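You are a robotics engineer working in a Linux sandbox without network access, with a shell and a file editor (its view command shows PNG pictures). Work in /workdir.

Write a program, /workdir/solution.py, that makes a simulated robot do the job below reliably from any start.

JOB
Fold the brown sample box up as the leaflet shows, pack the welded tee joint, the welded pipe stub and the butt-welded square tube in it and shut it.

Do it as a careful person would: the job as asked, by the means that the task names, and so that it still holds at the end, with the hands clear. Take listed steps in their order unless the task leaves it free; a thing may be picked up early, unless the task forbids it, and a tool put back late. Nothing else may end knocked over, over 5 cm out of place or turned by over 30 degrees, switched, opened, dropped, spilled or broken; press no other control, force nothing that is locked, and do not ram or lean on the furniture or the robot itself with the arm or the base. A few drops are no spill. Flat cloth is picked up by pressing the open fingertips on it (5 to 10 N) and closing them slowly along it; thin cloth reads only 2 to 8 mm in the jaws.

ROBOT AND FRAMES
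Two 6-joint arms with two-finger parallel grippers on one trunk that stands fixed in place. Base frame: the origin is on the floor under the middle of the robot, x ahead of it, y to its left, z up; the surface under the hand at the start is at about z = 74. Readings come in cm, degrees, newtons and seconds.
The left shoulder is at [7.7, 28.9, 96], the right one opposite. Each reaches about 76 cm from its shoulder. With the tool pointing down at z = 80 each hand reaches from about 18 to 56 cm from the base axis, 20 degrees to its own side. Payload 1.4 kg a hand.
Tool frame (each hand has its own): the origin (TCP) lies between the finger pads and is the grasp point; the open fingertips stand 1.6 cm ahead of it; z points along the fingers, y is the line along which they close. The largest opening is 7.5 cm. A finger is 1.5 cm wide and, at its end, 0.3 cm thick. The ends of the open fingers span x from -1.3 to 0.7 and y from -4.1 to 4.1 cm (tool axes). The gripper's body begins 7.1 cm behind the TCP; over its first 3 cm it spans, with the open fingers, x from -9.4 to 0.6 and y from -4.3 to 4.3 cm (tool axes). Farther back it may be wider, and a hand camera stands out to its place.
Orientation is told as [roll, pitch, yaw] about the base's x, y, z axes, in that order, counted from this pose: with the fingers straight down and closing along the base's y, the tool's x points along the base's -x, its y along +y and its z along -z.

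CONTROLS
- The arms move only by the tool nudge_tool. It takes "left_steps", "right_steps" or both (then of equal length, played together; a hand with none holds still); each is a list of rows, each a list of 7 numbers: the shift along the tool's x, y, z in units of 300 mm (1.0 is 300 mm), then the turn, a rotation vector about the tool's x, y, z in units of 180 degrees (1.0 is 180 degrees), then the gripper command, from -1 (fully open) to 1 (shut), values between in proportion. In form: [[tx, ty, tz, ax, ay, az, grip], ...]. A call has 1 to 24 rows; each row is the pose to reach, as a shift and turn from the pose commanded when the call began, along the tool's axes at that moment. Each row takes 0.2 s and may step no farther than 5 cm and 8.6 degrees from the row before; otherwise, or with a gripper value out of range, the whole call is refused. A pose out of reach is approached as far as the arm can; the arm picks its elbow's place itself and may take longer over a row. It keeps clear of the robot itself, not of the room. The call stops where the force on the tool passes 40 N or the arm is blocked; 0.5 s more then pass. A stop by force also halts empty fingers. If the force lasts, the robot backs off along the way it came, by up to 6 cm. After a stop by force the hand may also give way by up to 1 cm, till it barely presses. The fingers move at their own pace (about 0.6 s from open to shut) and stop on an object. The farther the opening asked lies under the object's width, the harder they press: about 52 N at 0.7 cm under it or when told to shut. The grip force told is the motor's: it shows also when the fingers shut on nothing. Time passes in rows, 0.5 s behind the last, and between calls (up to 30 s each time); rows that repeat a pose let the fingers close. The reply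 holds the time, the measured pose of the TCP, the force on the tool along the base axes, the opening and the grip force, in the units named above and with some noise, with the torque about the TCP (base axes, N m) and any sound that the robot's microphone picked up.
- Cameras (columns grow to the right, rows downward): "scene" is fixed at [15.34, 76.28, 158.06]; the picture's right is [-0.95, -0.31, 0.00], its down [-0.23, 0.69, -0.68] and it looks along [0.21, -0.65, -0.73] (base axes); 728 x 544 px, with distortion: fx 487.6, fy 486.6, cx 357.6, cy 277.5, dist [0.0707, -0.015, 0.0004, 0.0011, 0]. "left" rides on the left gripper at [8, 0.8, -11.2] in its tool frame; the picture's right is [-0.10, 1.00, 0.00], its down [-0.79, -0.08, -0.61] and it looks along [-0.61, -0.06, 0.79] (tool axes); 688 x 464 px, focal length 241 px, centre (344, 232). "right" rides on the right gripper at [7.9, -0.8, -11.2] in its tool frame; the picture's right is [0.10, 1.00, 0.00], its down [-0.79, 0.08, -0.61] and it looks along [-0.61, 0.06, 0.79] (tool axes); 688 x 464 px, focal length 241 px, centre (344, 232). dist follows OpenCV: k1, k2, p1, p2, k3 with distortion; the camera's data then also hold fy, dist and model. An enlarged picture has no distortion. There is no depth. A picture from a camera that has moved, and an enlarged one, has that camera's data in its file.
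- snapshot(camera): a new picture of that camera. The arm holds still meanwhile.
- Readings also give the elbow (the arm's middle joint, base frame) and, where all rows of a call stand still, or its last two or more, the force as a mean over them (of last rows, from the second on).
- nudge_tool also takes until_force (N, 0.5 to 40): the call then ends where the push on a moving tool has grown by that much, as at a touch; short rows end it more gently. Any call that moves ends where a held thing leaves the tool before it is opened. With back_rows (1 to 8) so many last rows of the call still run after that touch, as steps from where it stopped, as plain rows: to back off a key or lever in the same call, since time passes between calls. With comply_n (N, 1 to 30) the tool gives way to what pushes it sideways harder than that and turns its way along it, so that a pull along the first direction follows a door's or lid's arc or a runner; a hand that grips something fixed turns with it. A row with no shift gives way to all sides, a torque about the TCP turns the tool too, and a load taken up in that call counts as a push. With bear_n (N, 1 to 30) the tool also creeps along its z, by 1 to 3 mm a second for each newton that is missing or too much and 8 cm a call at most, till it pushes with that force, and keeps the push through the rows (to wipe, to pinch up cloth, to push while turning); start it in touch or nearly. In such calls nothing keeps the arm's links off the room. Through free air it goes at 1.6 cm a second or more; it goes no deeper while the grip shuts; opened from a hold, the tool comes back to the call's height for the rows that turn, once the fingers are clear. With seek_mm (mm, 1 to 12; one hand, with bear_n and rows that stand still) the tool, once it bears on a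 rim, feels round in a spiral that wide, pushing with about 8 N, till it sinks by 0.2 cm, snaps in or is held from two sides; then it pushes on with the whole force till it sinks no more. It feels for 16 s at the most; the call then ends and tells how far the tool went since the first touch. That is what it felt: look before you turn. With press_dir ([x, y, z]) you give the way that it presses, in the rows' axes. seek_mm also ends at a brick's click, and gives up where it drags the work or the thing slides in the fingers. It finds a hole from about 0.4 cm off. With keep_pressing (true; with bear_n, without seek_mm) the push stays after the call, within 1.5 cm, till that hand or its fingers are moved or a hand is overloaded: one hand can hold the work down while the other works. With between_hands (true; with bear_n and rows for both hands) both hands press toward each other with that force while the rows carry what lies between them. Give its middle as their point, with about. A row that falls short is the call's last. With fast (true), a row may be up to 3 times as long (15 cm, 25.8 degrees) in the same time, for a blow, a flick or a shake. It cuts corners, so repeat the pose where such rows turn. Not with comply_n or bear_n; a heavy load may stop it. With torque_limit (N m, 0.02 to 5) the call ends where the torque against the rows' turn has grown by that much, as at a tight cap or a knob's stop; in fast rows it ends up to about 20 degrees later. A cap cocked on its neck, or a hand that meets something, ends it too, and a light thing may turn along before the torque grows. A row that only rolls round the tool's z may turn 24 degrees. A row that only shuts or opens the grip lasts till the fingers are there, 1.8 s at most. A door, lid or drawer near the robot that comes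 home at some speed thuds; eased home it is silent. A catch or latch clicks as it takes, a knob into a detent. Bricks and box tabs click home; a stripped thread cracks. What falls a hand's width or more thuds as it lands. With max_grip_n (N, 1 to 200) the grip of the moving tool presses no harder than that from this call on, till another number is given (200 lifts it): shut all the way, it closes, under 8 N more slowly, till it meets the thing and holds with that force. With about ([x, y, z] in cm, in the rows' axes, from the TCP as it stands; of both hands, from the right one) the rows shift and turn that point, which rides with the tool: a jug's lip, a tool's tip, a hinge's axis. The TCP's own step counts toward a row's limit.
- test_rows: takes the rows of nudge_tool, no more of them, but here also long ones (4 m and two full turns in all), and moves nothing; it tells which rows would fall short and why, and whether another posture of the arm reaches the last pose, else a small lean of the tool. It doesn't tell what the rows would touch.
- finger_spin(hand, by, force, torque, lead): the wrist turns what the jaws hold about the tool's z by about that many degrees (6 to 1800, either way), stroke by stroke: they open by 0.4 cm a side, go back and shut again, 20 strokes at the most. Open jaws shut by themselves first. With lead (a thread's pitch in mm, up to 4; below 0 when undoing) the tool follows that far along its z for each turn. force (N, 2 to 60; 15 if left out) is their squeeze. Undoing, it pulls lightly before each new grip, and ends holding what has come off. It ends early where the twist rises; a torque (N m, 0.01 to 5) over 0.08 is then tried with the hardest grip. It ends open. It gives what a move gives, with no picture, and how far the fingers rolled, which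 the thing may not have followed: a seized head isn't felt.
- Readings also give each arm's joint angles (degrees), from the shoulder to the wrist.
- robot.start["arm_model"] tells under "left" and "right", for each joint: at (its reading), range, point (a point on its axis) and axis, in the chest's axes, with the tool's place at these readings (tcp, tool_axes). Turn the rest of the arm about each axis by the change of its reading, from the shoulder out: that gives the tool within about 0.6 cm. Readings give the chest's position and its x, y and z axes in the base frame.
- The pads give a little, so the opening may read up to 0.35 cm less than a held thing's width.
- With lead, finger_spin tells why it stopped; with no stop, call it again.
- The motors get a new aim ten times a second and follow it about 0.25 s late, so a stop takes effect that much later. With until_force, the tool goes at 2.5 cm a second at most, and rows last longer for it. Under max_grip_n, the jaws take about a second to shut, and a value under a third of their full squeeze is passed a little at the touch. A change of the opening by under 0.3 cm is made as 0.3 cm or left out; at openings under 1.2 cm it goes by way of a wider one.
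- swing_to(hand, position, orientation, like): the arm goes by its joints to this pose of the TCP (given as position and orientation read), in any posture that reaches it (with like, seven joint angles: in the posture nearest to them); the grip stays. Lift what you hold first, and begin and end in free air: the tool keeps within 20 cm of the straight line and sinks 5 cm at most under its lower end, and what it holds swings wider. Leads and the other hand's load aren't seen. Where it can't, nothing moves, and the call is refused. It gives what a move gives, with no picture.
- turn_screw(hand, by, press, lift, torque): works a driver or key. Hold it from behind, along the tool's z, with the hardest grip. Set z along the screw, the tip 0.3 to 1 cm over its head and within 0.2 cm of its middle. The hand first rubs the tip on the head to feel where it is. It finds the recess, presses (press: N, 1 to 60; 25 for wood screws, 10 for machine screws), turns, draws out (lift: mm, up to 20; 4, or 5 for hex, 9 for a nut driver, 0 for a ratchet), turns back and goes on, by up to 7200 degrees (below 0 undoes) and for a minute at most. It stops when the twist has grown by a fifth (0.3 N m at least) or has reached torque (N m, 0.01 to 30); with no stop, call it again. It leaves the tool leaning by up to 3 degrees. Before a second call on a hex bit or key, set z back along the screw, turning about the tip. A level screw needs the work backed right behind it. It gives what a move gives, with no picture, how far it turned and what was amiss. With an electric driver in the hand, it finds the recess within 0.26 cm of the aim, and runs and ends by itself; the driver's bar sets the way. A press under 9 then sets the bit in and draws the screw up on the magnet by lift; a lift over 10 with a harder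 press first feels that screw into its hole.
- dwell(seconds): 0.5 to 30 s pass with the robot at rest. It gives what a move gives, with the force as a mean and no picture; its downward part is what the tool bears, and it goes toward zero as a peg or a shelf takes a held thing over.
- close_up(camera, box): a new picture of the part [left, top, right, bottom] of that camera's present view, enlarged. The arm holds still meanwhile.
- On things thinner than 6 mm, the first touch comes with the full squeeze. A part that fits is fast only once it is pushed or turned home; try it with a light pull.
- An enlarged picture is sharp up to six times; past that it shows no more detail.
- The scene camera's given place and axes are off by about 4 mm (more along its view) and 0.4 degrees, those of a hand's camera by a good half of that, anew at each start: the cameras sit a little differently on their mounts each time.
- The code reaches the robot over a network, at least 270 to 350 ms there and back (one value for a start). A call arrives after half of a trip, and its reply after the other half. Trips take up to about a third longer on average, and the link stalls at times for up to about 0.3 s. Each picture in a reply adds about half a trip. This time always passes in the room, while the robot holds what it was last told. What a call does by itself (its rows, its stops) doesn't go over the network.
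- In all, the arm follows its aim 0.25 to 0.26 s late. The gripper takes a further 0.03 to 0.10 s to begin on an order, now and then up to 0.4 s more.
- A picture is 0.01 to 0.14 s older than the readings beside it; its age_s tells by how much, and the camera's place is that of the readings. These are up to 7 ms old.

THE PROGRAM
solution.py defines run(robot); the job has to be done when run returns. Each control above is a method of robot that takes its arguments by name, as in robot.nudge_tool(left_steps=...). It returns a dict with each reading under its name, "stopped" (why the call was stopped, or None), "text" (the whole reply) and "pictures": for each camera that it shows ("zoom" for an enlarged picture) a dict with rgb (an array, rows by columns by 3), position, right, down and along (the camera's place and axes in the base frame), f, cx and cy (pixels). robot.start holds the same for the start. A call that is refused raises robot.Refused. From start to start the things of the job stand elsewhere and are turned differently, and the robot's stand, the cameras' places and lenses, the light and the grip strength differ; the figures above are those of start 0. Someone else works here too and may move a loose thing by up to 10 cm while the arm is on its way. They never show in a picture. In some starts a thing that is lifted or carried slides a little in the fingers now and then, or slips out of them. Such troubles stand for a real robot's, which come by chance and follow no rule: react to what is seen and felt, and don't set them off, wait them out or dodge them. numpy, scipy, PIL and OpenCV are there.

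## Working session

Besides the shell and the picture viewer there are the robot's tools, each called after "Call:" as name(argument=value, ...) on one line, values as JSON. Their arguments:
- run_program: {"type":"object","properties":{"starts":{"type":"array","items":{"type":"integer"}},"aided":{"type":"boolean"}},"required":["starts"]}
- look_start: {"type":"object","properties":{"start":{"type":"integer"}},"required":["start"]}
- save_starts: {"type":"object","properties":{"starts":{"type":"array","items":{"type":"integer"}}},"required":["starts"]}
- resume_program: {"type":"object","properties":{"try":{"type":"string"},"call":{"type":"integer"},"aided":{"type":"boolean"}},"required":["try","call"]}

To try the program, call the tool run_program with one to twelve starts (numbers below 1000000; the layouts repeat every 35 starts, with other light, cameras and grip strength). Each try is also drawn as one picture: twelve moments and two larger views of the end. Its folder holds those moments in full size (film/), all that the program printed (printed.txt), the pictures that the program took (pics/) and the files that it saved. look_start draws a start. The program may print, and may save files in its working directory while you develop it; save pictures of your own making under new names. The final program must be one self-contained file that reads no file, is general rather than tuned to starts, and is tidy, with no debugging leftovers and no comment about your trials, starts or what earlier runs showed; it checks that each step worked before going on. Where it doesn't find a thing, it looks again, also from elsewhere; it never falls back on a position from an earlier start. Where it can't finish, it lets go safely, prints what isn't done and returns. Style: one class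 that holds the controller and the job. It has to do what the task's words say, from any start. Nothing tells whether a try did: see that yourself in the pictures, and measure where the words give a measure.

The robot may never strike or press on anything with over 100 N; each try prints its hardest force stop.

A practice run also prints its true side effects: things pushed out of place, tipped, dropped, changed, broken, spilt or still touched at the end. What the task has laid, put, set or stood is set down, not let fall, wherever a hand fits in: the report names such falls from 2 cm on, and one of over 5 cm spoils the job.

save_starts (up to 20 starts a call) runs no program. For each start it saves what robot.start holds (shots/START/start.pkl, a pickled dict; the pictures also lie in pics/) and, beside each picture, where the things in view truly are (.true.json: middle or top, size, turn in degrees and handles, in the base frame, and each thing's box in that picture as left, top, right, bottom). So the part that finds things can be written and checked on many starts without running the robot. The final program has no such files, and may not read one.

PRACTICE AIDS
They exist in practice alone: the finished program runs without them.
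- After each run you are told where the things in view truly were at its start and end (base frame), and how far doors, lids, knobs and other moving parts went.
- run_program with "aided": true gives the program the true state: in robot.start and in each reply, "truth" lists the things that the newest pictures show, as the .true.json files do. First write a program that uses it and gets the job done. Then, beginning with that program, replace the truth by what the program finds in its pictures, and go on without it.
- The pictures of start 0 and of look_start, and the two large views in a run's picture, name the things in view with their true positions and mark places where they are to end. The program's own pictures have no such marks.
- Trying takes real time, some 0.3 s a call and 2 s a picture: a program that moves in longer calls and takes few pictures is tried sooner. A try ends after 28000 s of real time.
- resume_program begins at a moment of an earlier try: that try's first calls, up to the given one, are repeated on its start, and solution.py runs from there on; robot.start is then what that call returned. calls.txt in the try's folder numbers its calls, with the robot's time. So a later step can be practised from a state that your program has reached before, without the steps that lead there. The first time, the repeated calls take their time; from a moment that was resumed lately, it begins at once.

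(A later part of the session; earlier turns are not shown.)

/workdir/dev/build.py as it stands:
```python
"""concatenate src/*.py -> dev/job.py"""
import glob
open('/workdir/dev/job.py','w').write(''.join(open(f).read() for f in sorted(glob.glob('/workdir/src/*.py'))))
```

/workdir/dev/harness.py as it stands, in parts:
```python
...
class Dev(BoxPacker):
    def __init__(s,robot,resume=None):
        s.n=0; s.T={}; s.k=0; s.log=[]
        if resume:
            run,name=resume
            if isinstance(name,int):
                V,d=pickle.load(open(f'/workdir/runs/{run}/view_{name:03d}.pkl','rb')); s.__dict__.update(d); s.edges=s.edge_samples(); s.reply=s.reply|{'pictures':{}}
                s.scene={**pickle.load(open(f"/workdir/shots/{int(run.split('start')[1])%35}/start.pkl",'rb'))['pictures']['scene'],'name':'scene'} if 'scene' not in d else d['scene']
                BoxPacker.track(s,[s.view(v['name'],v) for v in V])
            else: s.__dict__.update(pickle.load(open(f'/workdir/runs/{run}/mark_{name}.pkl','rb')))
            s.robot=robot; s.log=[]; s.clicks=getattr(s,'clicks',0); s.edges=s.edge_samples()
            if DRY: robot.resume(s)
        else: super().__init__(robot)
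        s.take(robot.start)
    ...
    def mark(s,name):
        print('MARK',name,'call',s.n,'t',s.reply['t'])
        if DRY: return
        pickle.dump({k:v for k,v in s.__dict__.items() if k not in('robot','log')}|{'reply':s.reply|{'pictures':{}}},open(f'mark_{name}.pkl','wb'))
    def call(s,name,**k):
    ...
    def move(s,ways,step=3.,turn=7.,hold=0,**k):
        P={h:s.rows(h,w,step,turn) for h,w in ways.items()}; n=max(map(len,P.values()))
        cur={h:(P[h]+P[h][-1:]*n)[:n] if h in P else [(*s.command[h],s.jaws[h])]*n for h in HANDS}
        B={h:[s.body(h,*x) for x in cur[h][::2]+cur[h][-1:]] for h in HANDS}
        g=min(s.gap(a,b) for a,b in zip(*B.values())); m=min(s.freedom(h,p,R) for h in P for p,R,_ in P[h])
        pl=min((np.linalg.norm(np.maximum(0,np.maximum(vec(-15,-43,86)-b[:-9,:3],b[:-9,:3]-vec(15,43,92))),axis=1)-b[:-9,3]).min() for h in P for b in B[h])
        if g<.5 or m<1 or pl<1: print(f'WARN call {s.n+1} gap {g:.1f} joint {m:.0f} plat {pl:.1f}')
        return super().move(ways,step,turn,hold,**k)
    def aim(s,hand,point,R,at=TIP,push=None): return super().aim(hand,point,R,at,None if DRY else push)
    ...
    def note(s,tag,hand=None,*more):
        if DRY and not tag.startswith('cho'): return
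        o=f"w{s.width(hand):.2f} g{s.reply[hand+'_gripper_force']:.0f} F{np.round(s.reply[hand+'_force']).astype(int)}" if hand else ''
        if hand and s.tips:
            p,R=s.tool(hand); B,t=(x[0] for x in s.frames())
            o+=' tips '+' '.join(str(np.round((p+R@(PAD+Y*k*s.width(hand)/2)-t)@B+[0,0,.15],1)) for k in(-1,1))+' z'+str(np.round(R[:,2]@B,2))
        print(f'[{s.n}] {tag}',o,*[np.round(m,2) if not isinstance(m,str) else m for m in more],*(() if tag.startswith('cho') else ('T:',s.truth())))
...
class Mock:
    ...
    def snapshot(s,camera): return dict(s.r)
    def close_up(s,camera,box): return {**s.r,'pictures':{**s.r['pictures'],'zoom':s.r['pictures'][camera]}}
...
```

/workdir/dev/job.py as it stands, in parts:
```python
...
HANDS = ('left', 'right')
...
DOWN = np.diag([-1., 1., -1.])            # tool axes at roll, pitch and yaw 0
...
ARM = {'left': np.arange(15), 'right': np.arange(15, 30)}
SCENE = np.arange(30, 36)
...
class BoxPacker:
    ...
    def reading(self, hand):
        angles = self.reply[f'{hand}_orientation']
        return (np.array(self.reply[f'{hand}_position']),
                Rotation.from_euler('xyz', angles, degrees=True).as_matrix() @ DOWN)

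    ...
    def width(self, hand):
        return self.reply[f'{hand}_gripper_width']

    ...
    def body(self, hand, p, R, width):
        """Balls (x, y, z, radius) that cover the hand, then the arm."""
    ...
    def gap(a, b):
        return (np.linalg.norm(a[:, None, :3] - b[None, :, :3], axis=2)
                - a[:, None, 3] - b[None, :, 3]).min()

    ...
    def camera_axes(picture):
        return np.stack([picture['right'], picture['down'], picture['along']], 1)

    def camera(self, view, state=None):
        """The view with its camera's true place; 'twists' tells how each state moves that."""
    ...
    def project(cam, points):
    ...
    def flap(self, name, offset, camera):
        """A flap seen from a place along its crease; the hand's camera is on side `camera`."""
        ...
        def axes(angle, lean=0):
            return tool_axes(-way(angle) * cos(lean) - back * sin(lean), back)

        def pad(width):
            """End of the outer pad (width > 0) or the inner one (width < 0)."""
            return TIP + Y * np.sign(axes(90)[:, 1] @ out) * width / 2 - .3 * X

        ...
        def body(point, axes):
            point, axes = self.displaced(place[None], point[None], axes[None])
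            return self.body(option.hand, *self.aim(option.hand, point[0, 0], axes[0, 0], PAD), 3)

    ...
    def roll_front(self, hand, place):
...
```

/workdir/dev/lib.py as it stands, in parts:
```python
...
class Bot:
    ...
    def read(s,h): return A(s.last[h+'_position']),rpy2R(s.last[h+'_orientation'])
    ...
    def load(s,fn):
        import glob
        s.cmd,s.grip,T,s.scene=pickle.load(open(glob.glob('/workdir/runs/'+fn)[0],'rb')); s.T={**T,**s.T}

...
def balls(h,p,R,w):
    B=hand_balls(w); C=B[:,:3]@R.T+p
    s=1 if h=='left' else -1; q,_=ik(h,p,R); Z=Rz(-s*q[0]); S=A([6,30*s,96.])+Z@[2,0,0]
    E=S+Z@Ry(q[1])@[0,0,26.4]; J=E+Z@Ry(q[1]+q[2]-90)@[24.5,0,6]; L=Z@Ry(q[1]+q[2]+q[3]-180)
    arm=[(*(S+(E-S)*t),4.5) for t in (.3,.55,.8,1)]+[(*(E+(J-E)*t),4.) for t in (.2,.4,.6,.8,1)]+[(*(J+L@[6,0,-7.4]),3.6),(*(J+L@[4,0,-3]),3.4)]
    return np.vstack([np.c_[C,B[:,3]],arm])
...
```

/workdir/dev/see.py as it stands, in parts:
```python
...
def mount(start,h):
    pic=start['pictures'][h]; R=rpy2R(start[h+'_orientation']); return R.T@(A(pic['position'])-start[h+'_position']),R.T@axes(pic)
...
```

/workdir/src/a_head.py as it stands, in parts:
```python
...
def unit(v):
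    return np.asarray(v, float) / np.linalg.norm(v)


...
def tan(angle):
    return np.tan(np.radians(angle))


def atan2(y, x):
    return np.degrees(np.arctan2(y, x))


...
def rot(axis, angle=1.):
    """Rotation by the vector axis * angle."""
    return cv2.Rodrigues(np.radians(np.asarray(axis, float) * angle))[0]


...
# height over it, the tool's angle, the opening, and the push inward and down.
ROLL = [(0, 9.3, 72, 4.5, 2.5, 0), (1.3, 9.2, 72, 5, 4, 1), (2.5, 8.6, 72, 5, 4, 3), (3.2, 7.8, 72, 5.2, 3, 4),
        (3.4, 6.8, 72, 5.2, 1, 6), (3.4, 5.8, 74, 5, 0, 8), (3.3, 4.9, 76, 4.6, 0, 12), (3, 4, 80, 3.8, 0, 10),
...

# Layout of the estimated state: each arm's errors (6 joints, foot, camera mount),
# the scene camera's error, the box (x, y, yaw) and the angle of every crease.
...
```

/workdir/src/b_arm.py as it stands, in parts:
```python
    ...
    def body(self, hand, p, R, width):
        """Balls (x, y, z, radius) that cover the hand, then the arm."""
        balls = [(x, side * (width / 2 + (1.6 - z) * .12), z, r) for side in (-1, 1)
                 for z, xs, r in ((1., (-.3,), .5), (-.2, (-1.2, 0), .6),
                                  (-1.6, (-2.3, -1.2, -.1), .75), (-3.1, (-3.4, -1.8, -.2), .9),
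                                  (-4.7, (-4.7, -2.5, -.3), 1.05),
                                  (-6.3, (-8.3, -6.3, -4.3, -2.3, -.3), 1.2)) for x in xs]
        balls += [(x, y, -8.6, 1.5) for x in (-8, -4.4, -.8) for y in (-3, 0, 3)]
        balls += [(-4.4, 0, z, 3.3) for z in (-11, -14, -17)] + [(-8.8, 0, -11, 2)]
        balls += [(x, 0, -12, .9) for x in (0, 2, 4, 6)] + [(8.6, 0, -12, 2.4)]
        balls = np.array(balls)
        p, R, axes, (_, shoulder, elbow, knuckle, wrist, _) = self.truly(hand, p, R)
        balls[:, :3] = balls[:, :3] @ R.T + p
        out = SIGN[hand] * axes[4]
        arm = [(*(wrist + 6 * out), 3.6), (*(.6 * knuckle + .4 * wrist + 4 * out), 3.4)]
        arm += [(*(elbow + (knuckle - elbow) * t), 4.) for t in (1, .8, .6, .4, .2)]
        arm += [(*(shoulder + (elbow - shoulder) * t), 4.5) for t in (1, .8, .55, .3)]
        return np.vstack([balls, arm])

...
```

View /workdir/runs/084_start27/film.png

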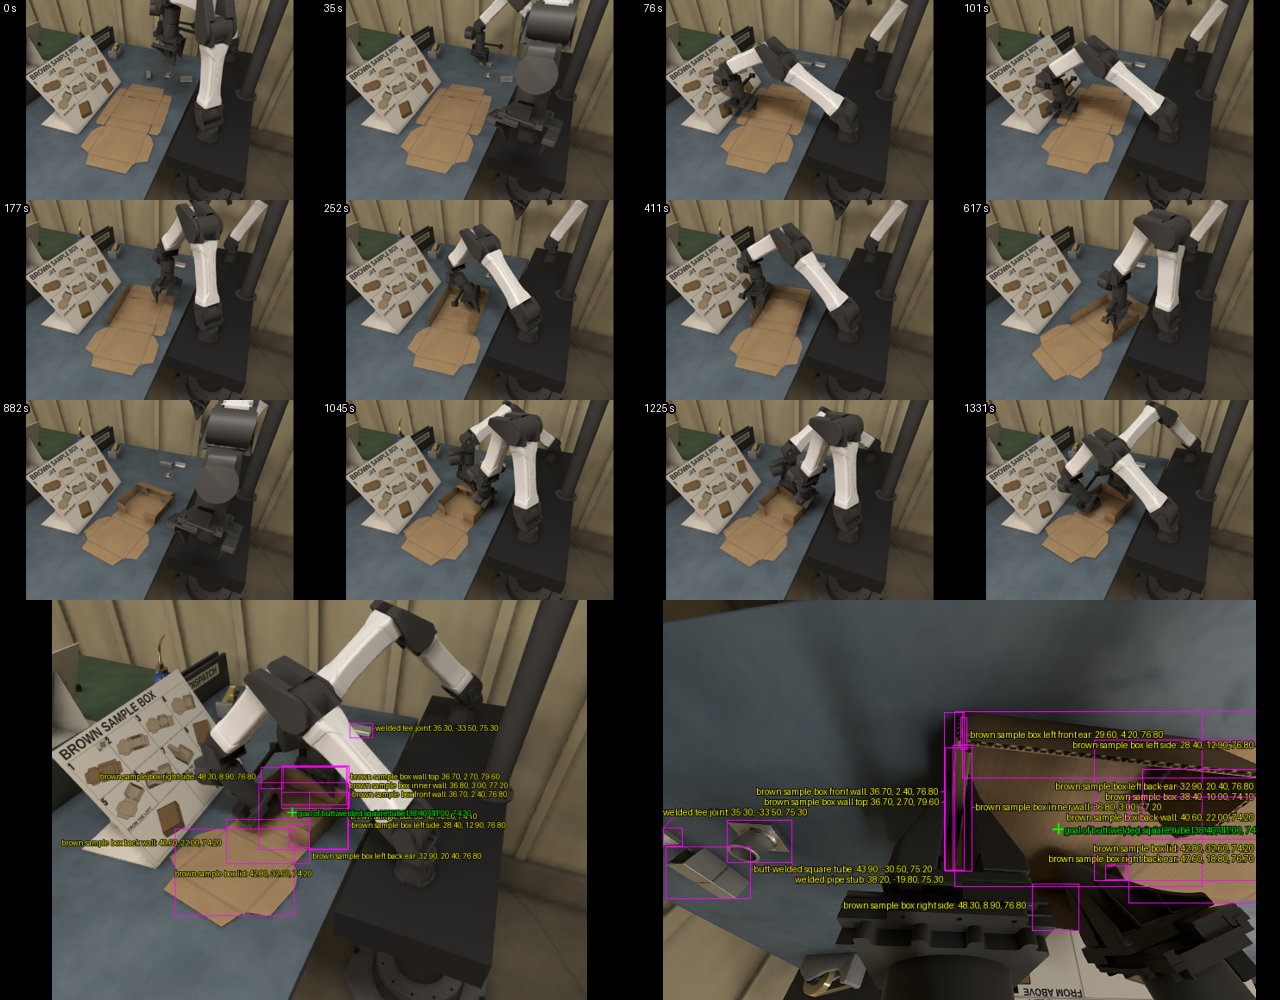

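```bash
cd /workdir && ls runs/084_start27/view_* | tr '\n' ' ' | sed 's/runs.084_start27.view_//g'; cat > dev/balls.py <<'EOF'
"""overlay the ball model on saved scene pictures: balls.py RUN pic.png ..."""
import sys; sys.path.insert(0,'/workdir/dev')
from harness import *
import glob
run=glob.glob(f'/workdir/runs/{sys.argv[1]}*')[0]; I=[]
for n in sys.argv[2:]:
    V,d=pickle.load(open(f'{run}/view_{int(n):03d}.pkl','rb')); b=Dev.__new__(Dev); b.__dict__.update(d)
    for v in V:
        cam=b.camera(v); im=v['rgb'][...,::-1].copy(); im=np.uint8(255*(im/255.)**.6)
        for h,c in zip(HANDS,((0,255,0),(0,0,255))):
            B=b.body(h,*b.reading(h),b.width(h)); loc=(B[:,:3]-cam['eye'])@cam['axes']; m=np.zeros(im.shape[:2],np.uint8)
            ok=loc[:,2]>np.maximum(1.5*B[:,3],.4*np.linalg.norm(loc,axis=1))
            for p,r in zip(b.project(cam,B[ok,:3]),cam['f']*B[ok,3]/loc[ok,2]): cv2.circle(m,(int(p[0]),int(p[1])),int(r),1,-1)
            cv2.drawContours(im,cv2.findContours(m,cv2.RETR_LIST,1)[0],-1,c,1)
        I.append(cv2.resize(im,(728,544)))
    print(n,'gap',b.gap(*[b.body(h,*b.reading(h),b.width(h)) for h in HANDS]))
cv2.imwrite('/tmp/a.png',np.vstack([np.hstack(I[k:k+2]) for k in range(0,len(I),2)]))
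EOF
python3 dev/balls.py 084 268 255
```

```text
038.pkl 047.pkl 056.pkl 068.pkl 072.pkl 081.pkl 090.pkl 102.pkl 112.pkl 122.pkl 126.pkl 135.pkl 139.pkl 148.pkl 151.pkl 161.pkl 164.pkl 171.pkl 175.pkl 185.pkl 189.pkl 199.pkl 202.pkl 212.pkl 215.pkl 222.pkl 225.pkl 234.pkl 237.pkl 244.pkl 249.pkl 255.pkl 268.pkl 316.pkl 320.pkl 359.pkl 362.pkl 385.pkl 405.pkl 409.pkl 438.pkl 441.pkl 467.pkl 487.pkl 488.pkl 494.pkl 497.pkl 268 gap 12.10919117714651
255 gap 11.743653784952683
```

```bash
cd /workdir && sed -n '292,297p' runs/084_start27/calls.txt | cut -c1-150; cat > solution.py <<'EOF'
import sys; sys.path.insert(0,'/workdir/dev')
from harness import *
def run(robot):
    b=Dev(robot,('084_start27','rolled')); b.n=292; b.tips=True
    def pics(tag):
        V=[b.snapshot('scene'),b.close_up(np.vstack([b.body(h,*b.reading(h),2)[:-3,:3] for h in HANDS]),30),b.snapshot('left'),b.snapshot('right')]
        pickle.dump(([{k:x for k,x in v.items() if k not in('light','tone')} for v in V],{k:v for k,v in b.__dict__.items() if k not in('robot','log','scene')}|{'reply':b.reply|{'pictures':0}}),open(f'view_{tag:03d}.pkl','wb'))
    hand,place='right',(6,1); flap=b.flap('front wall',*place)
    pics(1)
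    for w,z in ((3.6,2.5),(3.6,.7),(.6,.7),(3,.7),(.6,.7)):
        b.move({hand:[(*b.aim(hand,flap.hinge+.4*flap.out+z*Z,flap.axes(90),flap.pad(w),-2*Z),w)]},hold=3,max_grip_n=200); b.note(f'w {w}',hand)
    pics(2)
EOF
```

```text
292 837.9 s nudge_tool
293 839.8 s nudge_tool
294 841.5 s nudge_tool
295 843.2 s nudge_tool
296 845.6 s nudge_tool
297 847.7 s nudge_tool
```

Call:
resume_program(try="084_start27", call=292, aided=true)

```text
start 27: the program ran to its end; ended at 851 s after 13 calls; force stops 1, the hardest at 40 N; side effects: sample box is still touched; sample box front is still touched; sample box inner is still touched; picture: runs/085_start27/film.png
truly, at the start (base frame, cm): brown sample box middle [42.6, 14.8, 74.1], turned 8.0 degrees; welded tee joint middle [27.0, -19.1, 75.3], turned 24.0 degrees; brown sample box inside top [42.5, 15.0, 74.3], turned 8.0 degrees; welded pipe stub middle [38.2, -19.8, 75.3], turned 172.0 degrees; butt-welded square tube middle [48.7, -13.4, 75.2], turned 116.0 degrees; brown sample box inner wall middle [44.8, -2.3, 74.1], turned to -0.0 degrees (shut 90.0, open 0.0); brown sample box left front ear middle [31.4, 2.0, 74.1], turned to -0.0 degrees (shut 90.0, open 0.0); brown sample box wall top middle [44.4, 0.7, 74.1], turned to -0.0 degrees (shut 90.0, open 0.0); brown sample box left side middle [29.9, 13.2, 74.1], turned to 0.0 degrees (shut 90.0, open 0.0); brown sample box front wall middle [44.1, 3.6, 74.1], turned to -0.0 degrees (shut 90.0, open 0.0); brown sample box left back ear middle [28.4, 24.3, 74.1], turned to 0.0 degrees (shut 90.0, open 0.0); brown sample box back wall middle [41.1, 26.1, 74.1], turned to -0.0 degrees (shut 90.0, open 0.0); brown sample box right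 front ear middle [56.7, 5.4, 74.1], turned to -0.0 degrees (shut 90.0, open 0.0); brown sample box left lid wing middle [27.9, 35.6, 74.1], turned to 0.0 degrees (shut 90.0, open 0.0); brown sample box right side middle [55.3, 16.5, 74.1], turned to 0.0 degrees (shut 90.0, open 0.0); brown sample box lid middle [39.6, 36.8, 74.1], turned to 0.0 degrees (shut 90.0, open 0.0)
truly, at the end (base frame, cm): brown sample box middle [38.3, 10.8, 74.2], turned -11.0 degrees; welded tee joint middle [35.3, -33.5, 75.3], turned 0.0 degrees; brown sample box inside top [38.3, 10.9, 74.3], turned -11.0 degrees; welded pipe stub middle [38.2, -19.8, 75.3], turned 172.0 degrees; butt-welded square tube middle [43.9, -30.5, 75.2], turned -180.0 degrees; brown sample box left front ear middle [29.6, 3.9, 76.9], turned to 89.6 degrees (shut 90.0, open 0.0); brown sample box right back ear middle [47.0, 17.7, 76.9], turned to 88.2 degrees (shut 90.0, open 0.0); brown sample box front wall middle [36.7, 2.3, 76.8], turned to 90.0 degrees (shut 90.0, open 0.0); brown sample box inner wall middle [36.8, 2.9, 77.1], turned to 109.3 degrees (shut 90.0, open 0.0); brown sample box back wall middle [40.4, 21.9, 74.2], turned to 0.0 degrees (shut 90.0, open 0.0); brown sample box wall top middle [36.7, 2.6, 79.6], turned to 70.9 degrees (shut 90.0, open 0.0); brown sample box left side middle [28.2, 12.7, 76.8], turned to 88.4 degrees (shut 90.0, open 0.0); brown sample box left back ear middle [32.6, 20.2, 76.9], turned to 91.2 degrees (shut 90.0, open 0.0); brown sample box right side middle [48.3, 8.9, 76.8], turned to 88.4 degrees (shut 90.0, open 0.0); brown sample box right front ear middle [43.9, 1.2, 76.9], turned to 89.6 degrees (shut 90.0, open 0.0); brown sample box lid middle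 [42.4, 32.5, 74.2], turned to -0.0 degrees (shut 90.0, open 0.0)
truly, parts that move: brown sample box inner wall turns from 90 (shut) to 0 (open) degrees: -0 at the start, -0.3 to 111.3 on the way, 109.3 at the end; brown sample box left front ear turns from 90 (shut) to 0 (open) degrees: -0 at the start, -10.7 to 151.7 on the way, 89.6 at the end; brown sample box wall top turns from 90 (shut) to 0 (open) degrees: -0 at the start, -0.1 to 97.8 on the way, 70.9 at the end; brown sample box left side turns from 90 (shut) to 0 (open) degrees: 0 at the start, 0 to 139.6 on the way, 88.4 at the end; brown sample box front wall turns from 90 (shut) to 0 (open) degrees: -0 at the start, -0.1 to 90.5 on the way, 90 at the end; brown sample box left back ear turns from 90 (shut) to 0 (open) degrees: 0 at the start, -10.8 to 154.2 on the way, 91.2 at the end; brown sample box back wall turns from 90 (shut) to 0 (open) degrees: -0 at the start, -1 to 0.4 on the way, 0 at the end; brown sample box right front ear turns from 90 (shut) to 0 (open) degrees: -0 at the start, -9.2 to 148.8 on the way, 89.6 at the end
STOPPED 297 stopped in row 2 (right hand): the force on the tool passed its limit 
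[297] w 3.6 w3.65 g1 F[ 2  1 -1] tips [-5.4 -7.6  0.6] [-5.6 -3.9  0.7] z[-0.03  0.01 -1.  ] T: FW=88 WT=85 IW=66 LS=89 LFE=90 LBE=92 RS=89 RFE=90 RBE=89 |38.6,12.5,-7
[298] w 3.6 w3.63 g1 F[2 3 0] tips [-5.7 -8.7  0.4] [-5.7 -5.   0.5] z[ 0.01  0.01 -1.  ] T: FW=88 WT=84 IW=67 LS=89 LFE=90 LBE=92 RS=89 RFE=90 RBE=89 |38.5,11.4,-9
[299] w 0.6 w0.86 g38 F[ 0 -1  0] tips [-5.9 -8.9  0.4] [-5.9 -8.1  0.4] z[ 0.01  0.   -1.  ] T: FW=90 WT=69 IW=111 LS=88 LFE=90 LBE=92 RS=88 RFE=90 RBE=88 |38.3,10.9,-10
[300] w 3 w2.98 g1 F[-1 -2  1] tips [-6.  -9.5  0.5] [-6.  -6.5  0.4] z[ 0.01 -0.02 -1.  ] T: FW=88 WT=70 IW=88 LS=88 LFE=90 LBE=91 RS=88 RFE=90 RBE=88 |38.2,10.4,-10
[301] w 0.6 w0.86 g35 F[0 0 0] tips [-6.  -9.   0.4] [-6.  -8.2  0.4] z[ 0.01  0.   -1.  ] T: FW=90 WT=71 IW=109 LS=88 LFE=90 LBE=91 RS=88 RFE=90 RBE=88 |38.3,10.8,-11
```

```bash
cd /workdir && python3 dev/balls.py 085 1
```

```text
1 gap 2.3410619800169523
```

View /tmp/a.png

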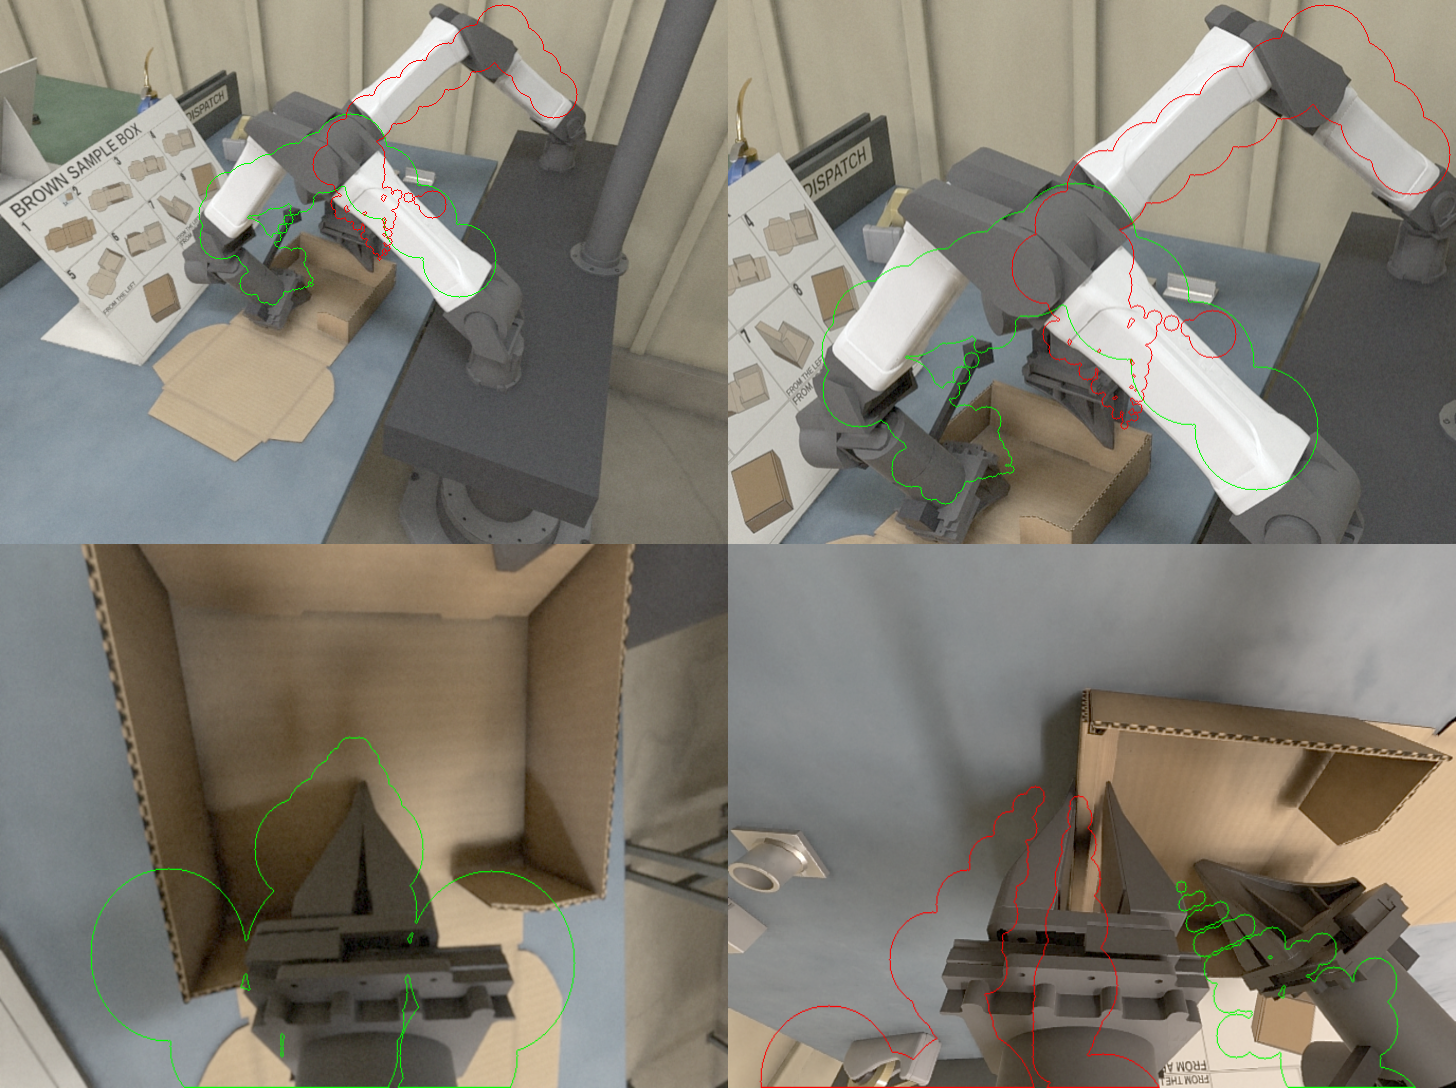

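```bash
cd /workdir && cat > /tmp/t.py <<'EOF'
import sys; sys.path.insert(0,'/workdir/dev')
from harness import *
V,d=pickle.load(open('/workdir/runs/085_start27/view_001.pkl','rb')); b=Dev.__new__(Dev); b.__dict__.update(d)
for v in V[2:]:
    h=v['name']; p,R=b.reading(h); print(h,p+R@b.mount[h][0],v['position'],b.command[h][0],p, b.state[ARM[h]])
print(b.reply['t'],b.reply['text'][:300])
print(b.state[SCENE])
EOF
python3 /tmp/t.py; head -5 runs/085_start27/calls.txt; tail -14 runs/085_start27/calls.txt
```

```text
left [45.26  9.76 90.3 ] [45.77 14.   89.24] [41.22 15.6  71.93] [41.88 13.34 77.53] [ 0.11 -0.14  0.62 -5.04  2.04 -2.3  -2.16  0.04  0.56  0.09  0.02  0.27  0.07  0.06 -0.1 ]
right [24.36  3.01 91.86] [25.39  5.31 90.25] [31.36 -0.26 73.46] [31.48  2.84 80.31] [-0.11  0.44 -0.12 -5.14 -1.15  0.33 -2.76  0.03  0.3   0.2   0.04 -0.09 -0.08 -0.32 -0.08]
1319.3 t: 1319.3
left_position: [41.88, 13.34, 77.53]
left_orientation: [21.8, 21.0, 88.9]
left_force: [-2.3, -1.2, 19.3]
left_torque: [1.38, -0.96, 0.12]
left_gripper_width: 0.0
left_gripper_force: 41.2
left_joint angles: [9.6, 56.4, 0.0, 79.2, 64.6, 67.5, 90.3]
left_elbow: [29.6, 25.99, 110.6]
right_posi
[ 0.07  0.07 -0.11  0.13  0.04  0.2 ]
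1 6.4 s nudge_tool
2 8.2 s nudge_tool
3 10.9 s nudge_tool
4 11.3 s snapshot
5 11.9 s snapshot
292 837.9 s nudge_tool
293 838.3 s snapshot
294 838.9 s close_up
295 839.5 s snapshot
296 840.1 s snapshot
297 841.5 s nudge_tool
298 843.2 s nudge_tool
299 845.5 s nudge_tool
300 847.2 s nudge_tool
301 848.9 s nudge_tool
302 849.3 s snapshot
303 849.9 s close_up
304 850.5 s snapshot
305 851.1 s snapshot
```

```bash
cd /workdir && python3 - <<'EOF'
def sub(f,a,b,cnt=1):
    s=open(f).read(); assert a in s,(f,a); open(f,'w').write(s.replace(a,b,cnt))
sub('dev/harness.py',"open(f'mark_{name}.pkl','wb')","open(f'mark_{s.n}.pkl','wb')")
sub('dev/harness.py',"if isinstance(name,int):\n","if not os.path.exists(f'/workdir/runs/{run}/mark_{name}.pkl'):\n")
sub('dev/balls.py',"    for v in V:\n","""    for v in V:
        if v['name']!='scene':
            h=v['name']; R=b.camera_axes(v)@b.mount[h][1].T; b.reply[h+'_position']=v['position']-R@b.mount[h][0]; b.reply[h+'_orientation']=Rotation.from_matrix(R@DOWN).as_euler('xyz',degrees=True)
    for v in V:
""")
EOF
python3 dev/balls.py 085 1
```

```text
1 gap 1.8069133130613877
```

View /tmp/a.png

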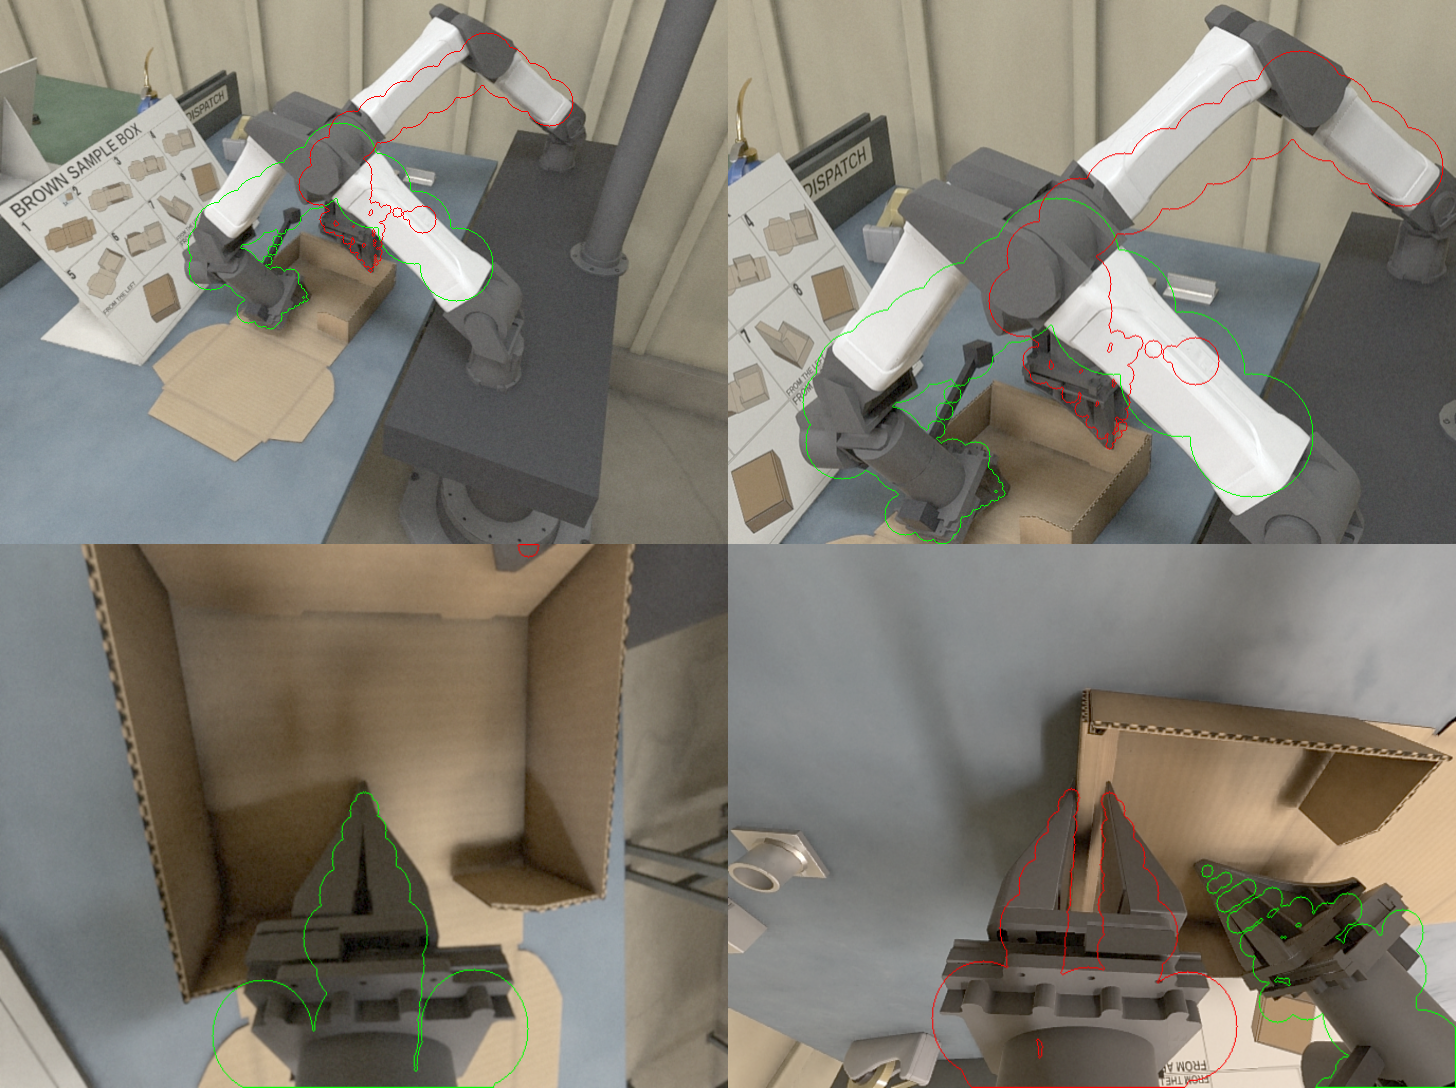

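```bash
cd /workdir && cat > /tmp/t.py <<'EOF'
import sys; sys.path.insert(0,'/workdir/dev')
from harness import *
V,d=pickle.load(open('/workdir/runs/085_start27/view_001.pkl','rb')); b=Dev.__new__(Dev); b.__dict__.update(d)
def load(f):
    j=json.load(open(f+'.json')); j={k:np.array(v) if isinstance(v,list) else v for k,v in j.items()}; j['rgb']=cv2.imread(f+'.png')[...,::-1]; return j
def setr(v,h):
    R=b.camera_axes(v)@b.mount[h][1].T; b.reply[h+'_position']=v['position']-R@b.mount[h][0]; b.reply[h+'_orientation']=Rotation.from_matrix(Rotation.from_matrix(R).as_matrix()@DOWN).as_euler('xyz',degrees=True)
I=[]
S=pickle.load(open('/workdir/shots/27/start.pkl','rb'))['pictures']
for sc,l,r,crop in (('083_start27/pics/004_scene','083_start27/pics/005_left','083_start27/pics/006_right',(200,0,728,400)),('084_start27/pics/004_scene','084_start27/pics/005_left','084_start27/pics/006_right',(330,0,728,520)),('083_start27/pics/000_scene','083_start27/pics/000_left','083_start27/pics/000_right',(300,0,728,330))):
    for f,h in((l,'left'),(r,'right')): setr(load('/workdir/runs/'+f),h)
    im=cv2.imread(f'/workdir/runs/{sc}.png'); im=np.uint8(255*(im/255.)**.55); K=2; im=cv2.resize(im,None,fx=K,fy=K,interpolation=cv2.INTER_CUBIC)
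    cam=b.camera({**S['scene'],'name':'scene'})
    for h,c in zip(HANDS,((0,255,0),(0,0,255))):
        B=b.body(h,*b.reading(h),7.5); loc=(B[:,:3]-cam['eye'])@cam['axes']; ok=(loc[:,2]>5)&(B[:,3]>1.4)
        for p,r in zip(K*b.project(cam,B[ok,:3]),K*cam['f']*B[ok,3]/loc[ok,2]): cv2.circle(im,(int(p[0]),int(p[1])),int(r),c,1)
    im=im[K*crop[1]:K*crop[3],K*crop[0]:K*crop[2]]; I.append(cv2.resize(im,(im.shape[1]*700//im.shape[0],700)))
cv2.imwrite('/tmp/a.png',np.hstack(I[:2]))
EOF
python3 /tmp/t.py
```

```text
Traceback (most recent call last):
  File "/tmp/t.py", line 11, in <module>
    for f,h in((l,'left'),(r,'right')): setr(load('/workdir/runs/'+f),h)
                                             ~~~~^^^^^^^^^^^^^^^^^^^^
  File "/tmp/t.py", line 5, in load
    j=json.load(open(f+'.json')); j={k:np.array(v) if isinstance(v,list) else v for k,v in j.items()}; j['rgb']=cv2.imread(f+'.png')[...,::-1]; return j
                ~~~~^^^^^^^^^^^
FileNotFoundError: [Errno 2] No such file or directory: '/workdir/runs/084_start27/pics/005_left.json'
```

View /tmp/a.png

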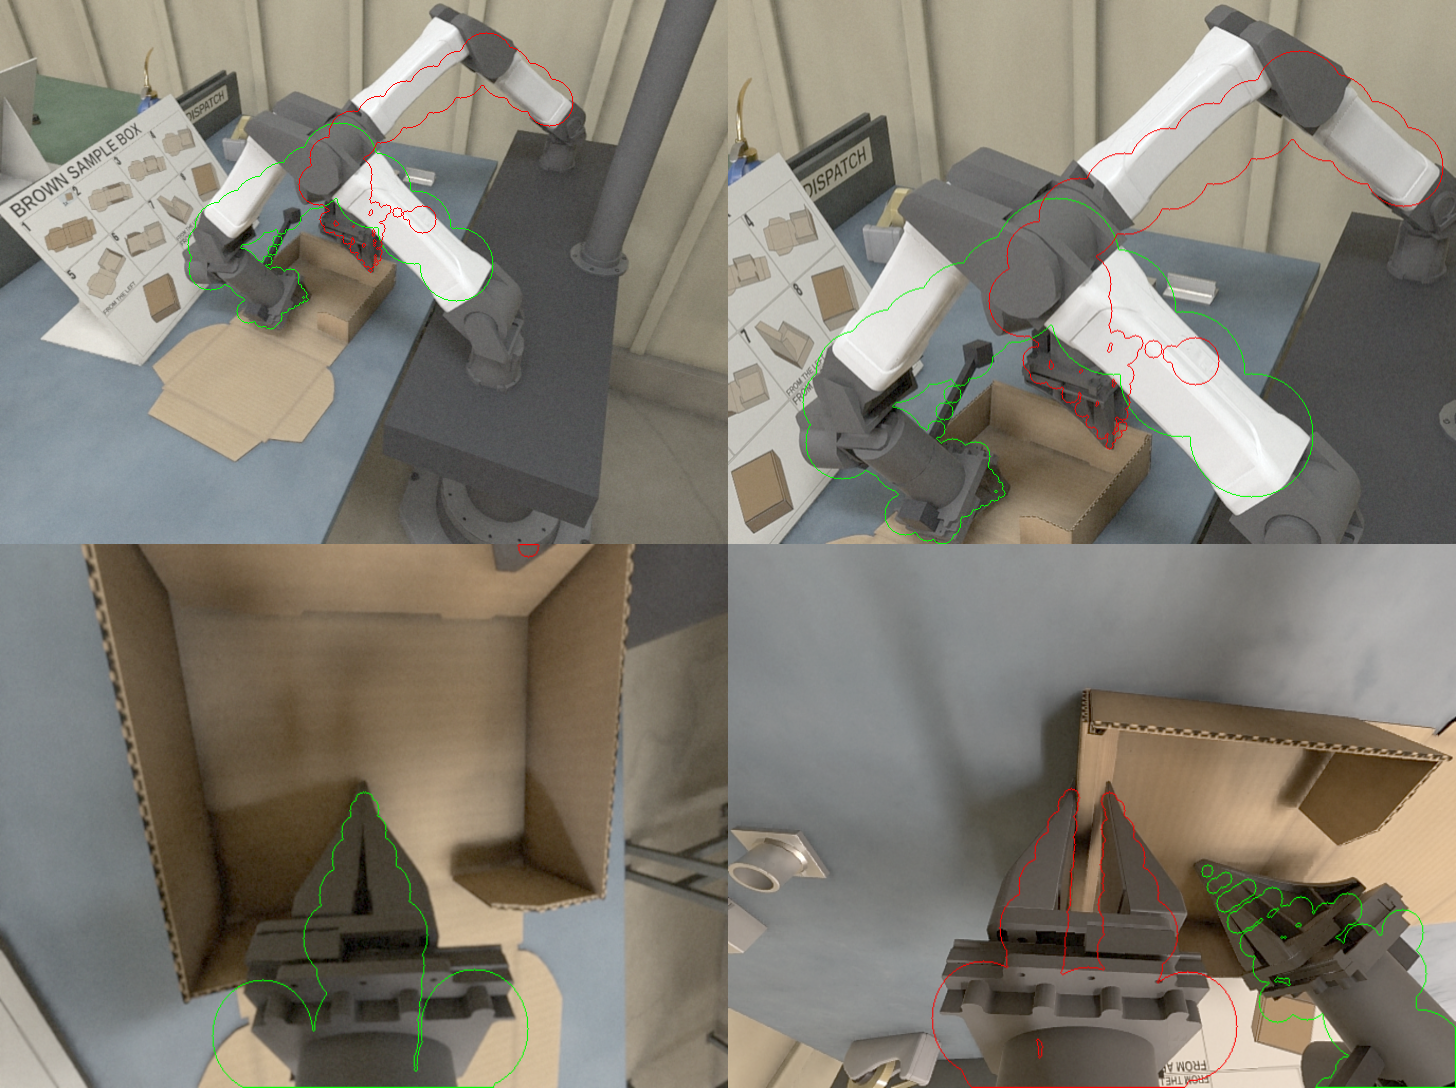

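```bash
cd /workdir && ls runs/084_start27/pics | head -14 | tr '\n' ' '; python3 - <<'EOF'
import glob,re
F=sorted(glob.glob('/workdir/runs/084_start27/pics/*.png'))[3:6]; print(F)
s=open('/tmp/t.py').read()
a=[f.split('runs/')[1][:-4] for f in F]
s=s.replace("('084_start27/pics/004_scene','084_start27/pics/005_left','084_start27/pics/006_right',",f"('{a[0]}','{a[1]}','{a[2]}',")
open('/tmp/t.py','w').write(s)
EOF
python3 /tmp/t.py && echo ok
```

```text
000_left.json 000_left.png 000_right.json 000_right.png 000_scene.json 000_scene.png 005_scene.json 005_scene.png 006_left.json 006_left.png 007_right.json 007_right.png 008_zoom.json 008_zoom.png ['/workdir/runs/084_start27/pics/005_scene.png', '/workdir/runs/084_start27/pics/006_left.png', '/workdir/runs/084_start27/pics/007_right.png']
ok
```

View /tmp/a.png

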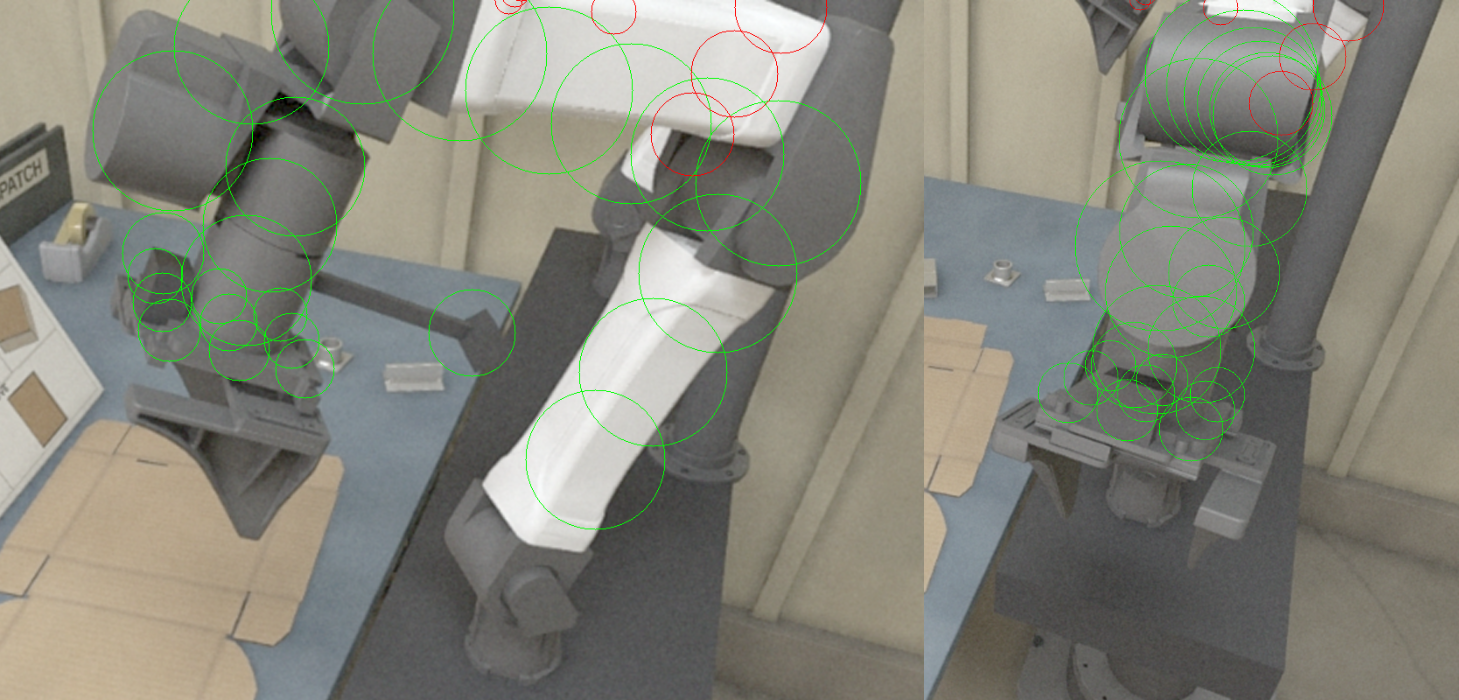

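```bash
cd /workdir && python3 - <<'EOF'
def sub(f,a,b,cnt=1):
    s=open(f).read(); assert a in s,(f,a); open(f,'w').write(s.replace(a,b,cnt))
sub('src/b_arm.py',"""        arm = [(*(wrist + 6 * out), 3.6), (*(.6 * knuckle + .4 * wrist + 4 * out), 3.4)]
        arm += [(*(elbow + (knuckle - elbow) * t), 4.) for t in (1, .8, .6, .4, .2)]
""","""        ahead = rot(axes[1], atan2(6, 24.5)) @ unit(knuckle - elbow)
        arm = [(*(wrist + 6 * out), 4.4), (*(.6 * knuckle + .4 * wrist + 4.5 * out), 4.)]
        arm += [(*(knuckle - back * ahead), 4.2) for back in (0, 6, 12, 18, 24.5)]
""")
s=open('src/a_head.py').read()
i=s.index("ROLL = ["); j=s.index("# Layout of the estimated")
s=s[:i]+"""ROLL = [(0, 9.3, 72, 4.5, 2.5, 0), (1.3, 9.2, 72, 5, 3, 1), (2.5, 8.6, 72, 5, 3, 3), (3.2, 7.8, 72, 5.2, 3, 4),
        (3.4, 6.8, 72, 5.2, 1, 6), (3.4, 5.8, 74, 5, 0, 7), (3.3, 4.8, 78, 4.6, 0, 8), (3.1, 3.6, 84, 4, 0, 8),
        (3, 2.4, 90, 3.6, 0, 8), (2.9, 1.3, 92, 3.5, 0, 6)]

"""+s[j:]
open('src/a_head.py','w').write(s)
EOF
cat > solution.py <<'EOF'
import sys; sys.path.insert(0,'/workdir/dev')
from harness import *
def run(robot):
    b=Dev(robot,('084_start27',268)); b.show=('FW','WT','IW','LS','RS','LFE','RFE')
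    hand,place='right',(2,1)
    b.roll_front(hand,place); b.mark('rolled')
    flap=b.flap('front wall',*place)
    def sq(tool,grip,ws,z=1.2,down=2):
        b.move({hand:[(*b.aim(hand,flap.hinge+(.15+(5.5-z)*max(0,tan(tool-90)))*flap.out+z*Z,flap.axes(tool),flap.pad(w),-down*Z),w) for w in ws]},hold=4,max_grip_n=grip); b.note(f'{tool} {grip} {ws[-1]}',hand)
    sq(92,200,[3.5])
    for tool,grip,down in ((97,14,2),(97,22,2),(94,14,8),(99,30,8)):
        sq(tool,grip,[3,2.5,2,1.5,1.],down=down)
        if b.clicks: break
        sq(tool,grip,[1.8],down=down); sq(tool,grip,[2.6])
        if b.clicks: break
    sq(92,200,[3.])
EOF
```

```text
(no output)
```

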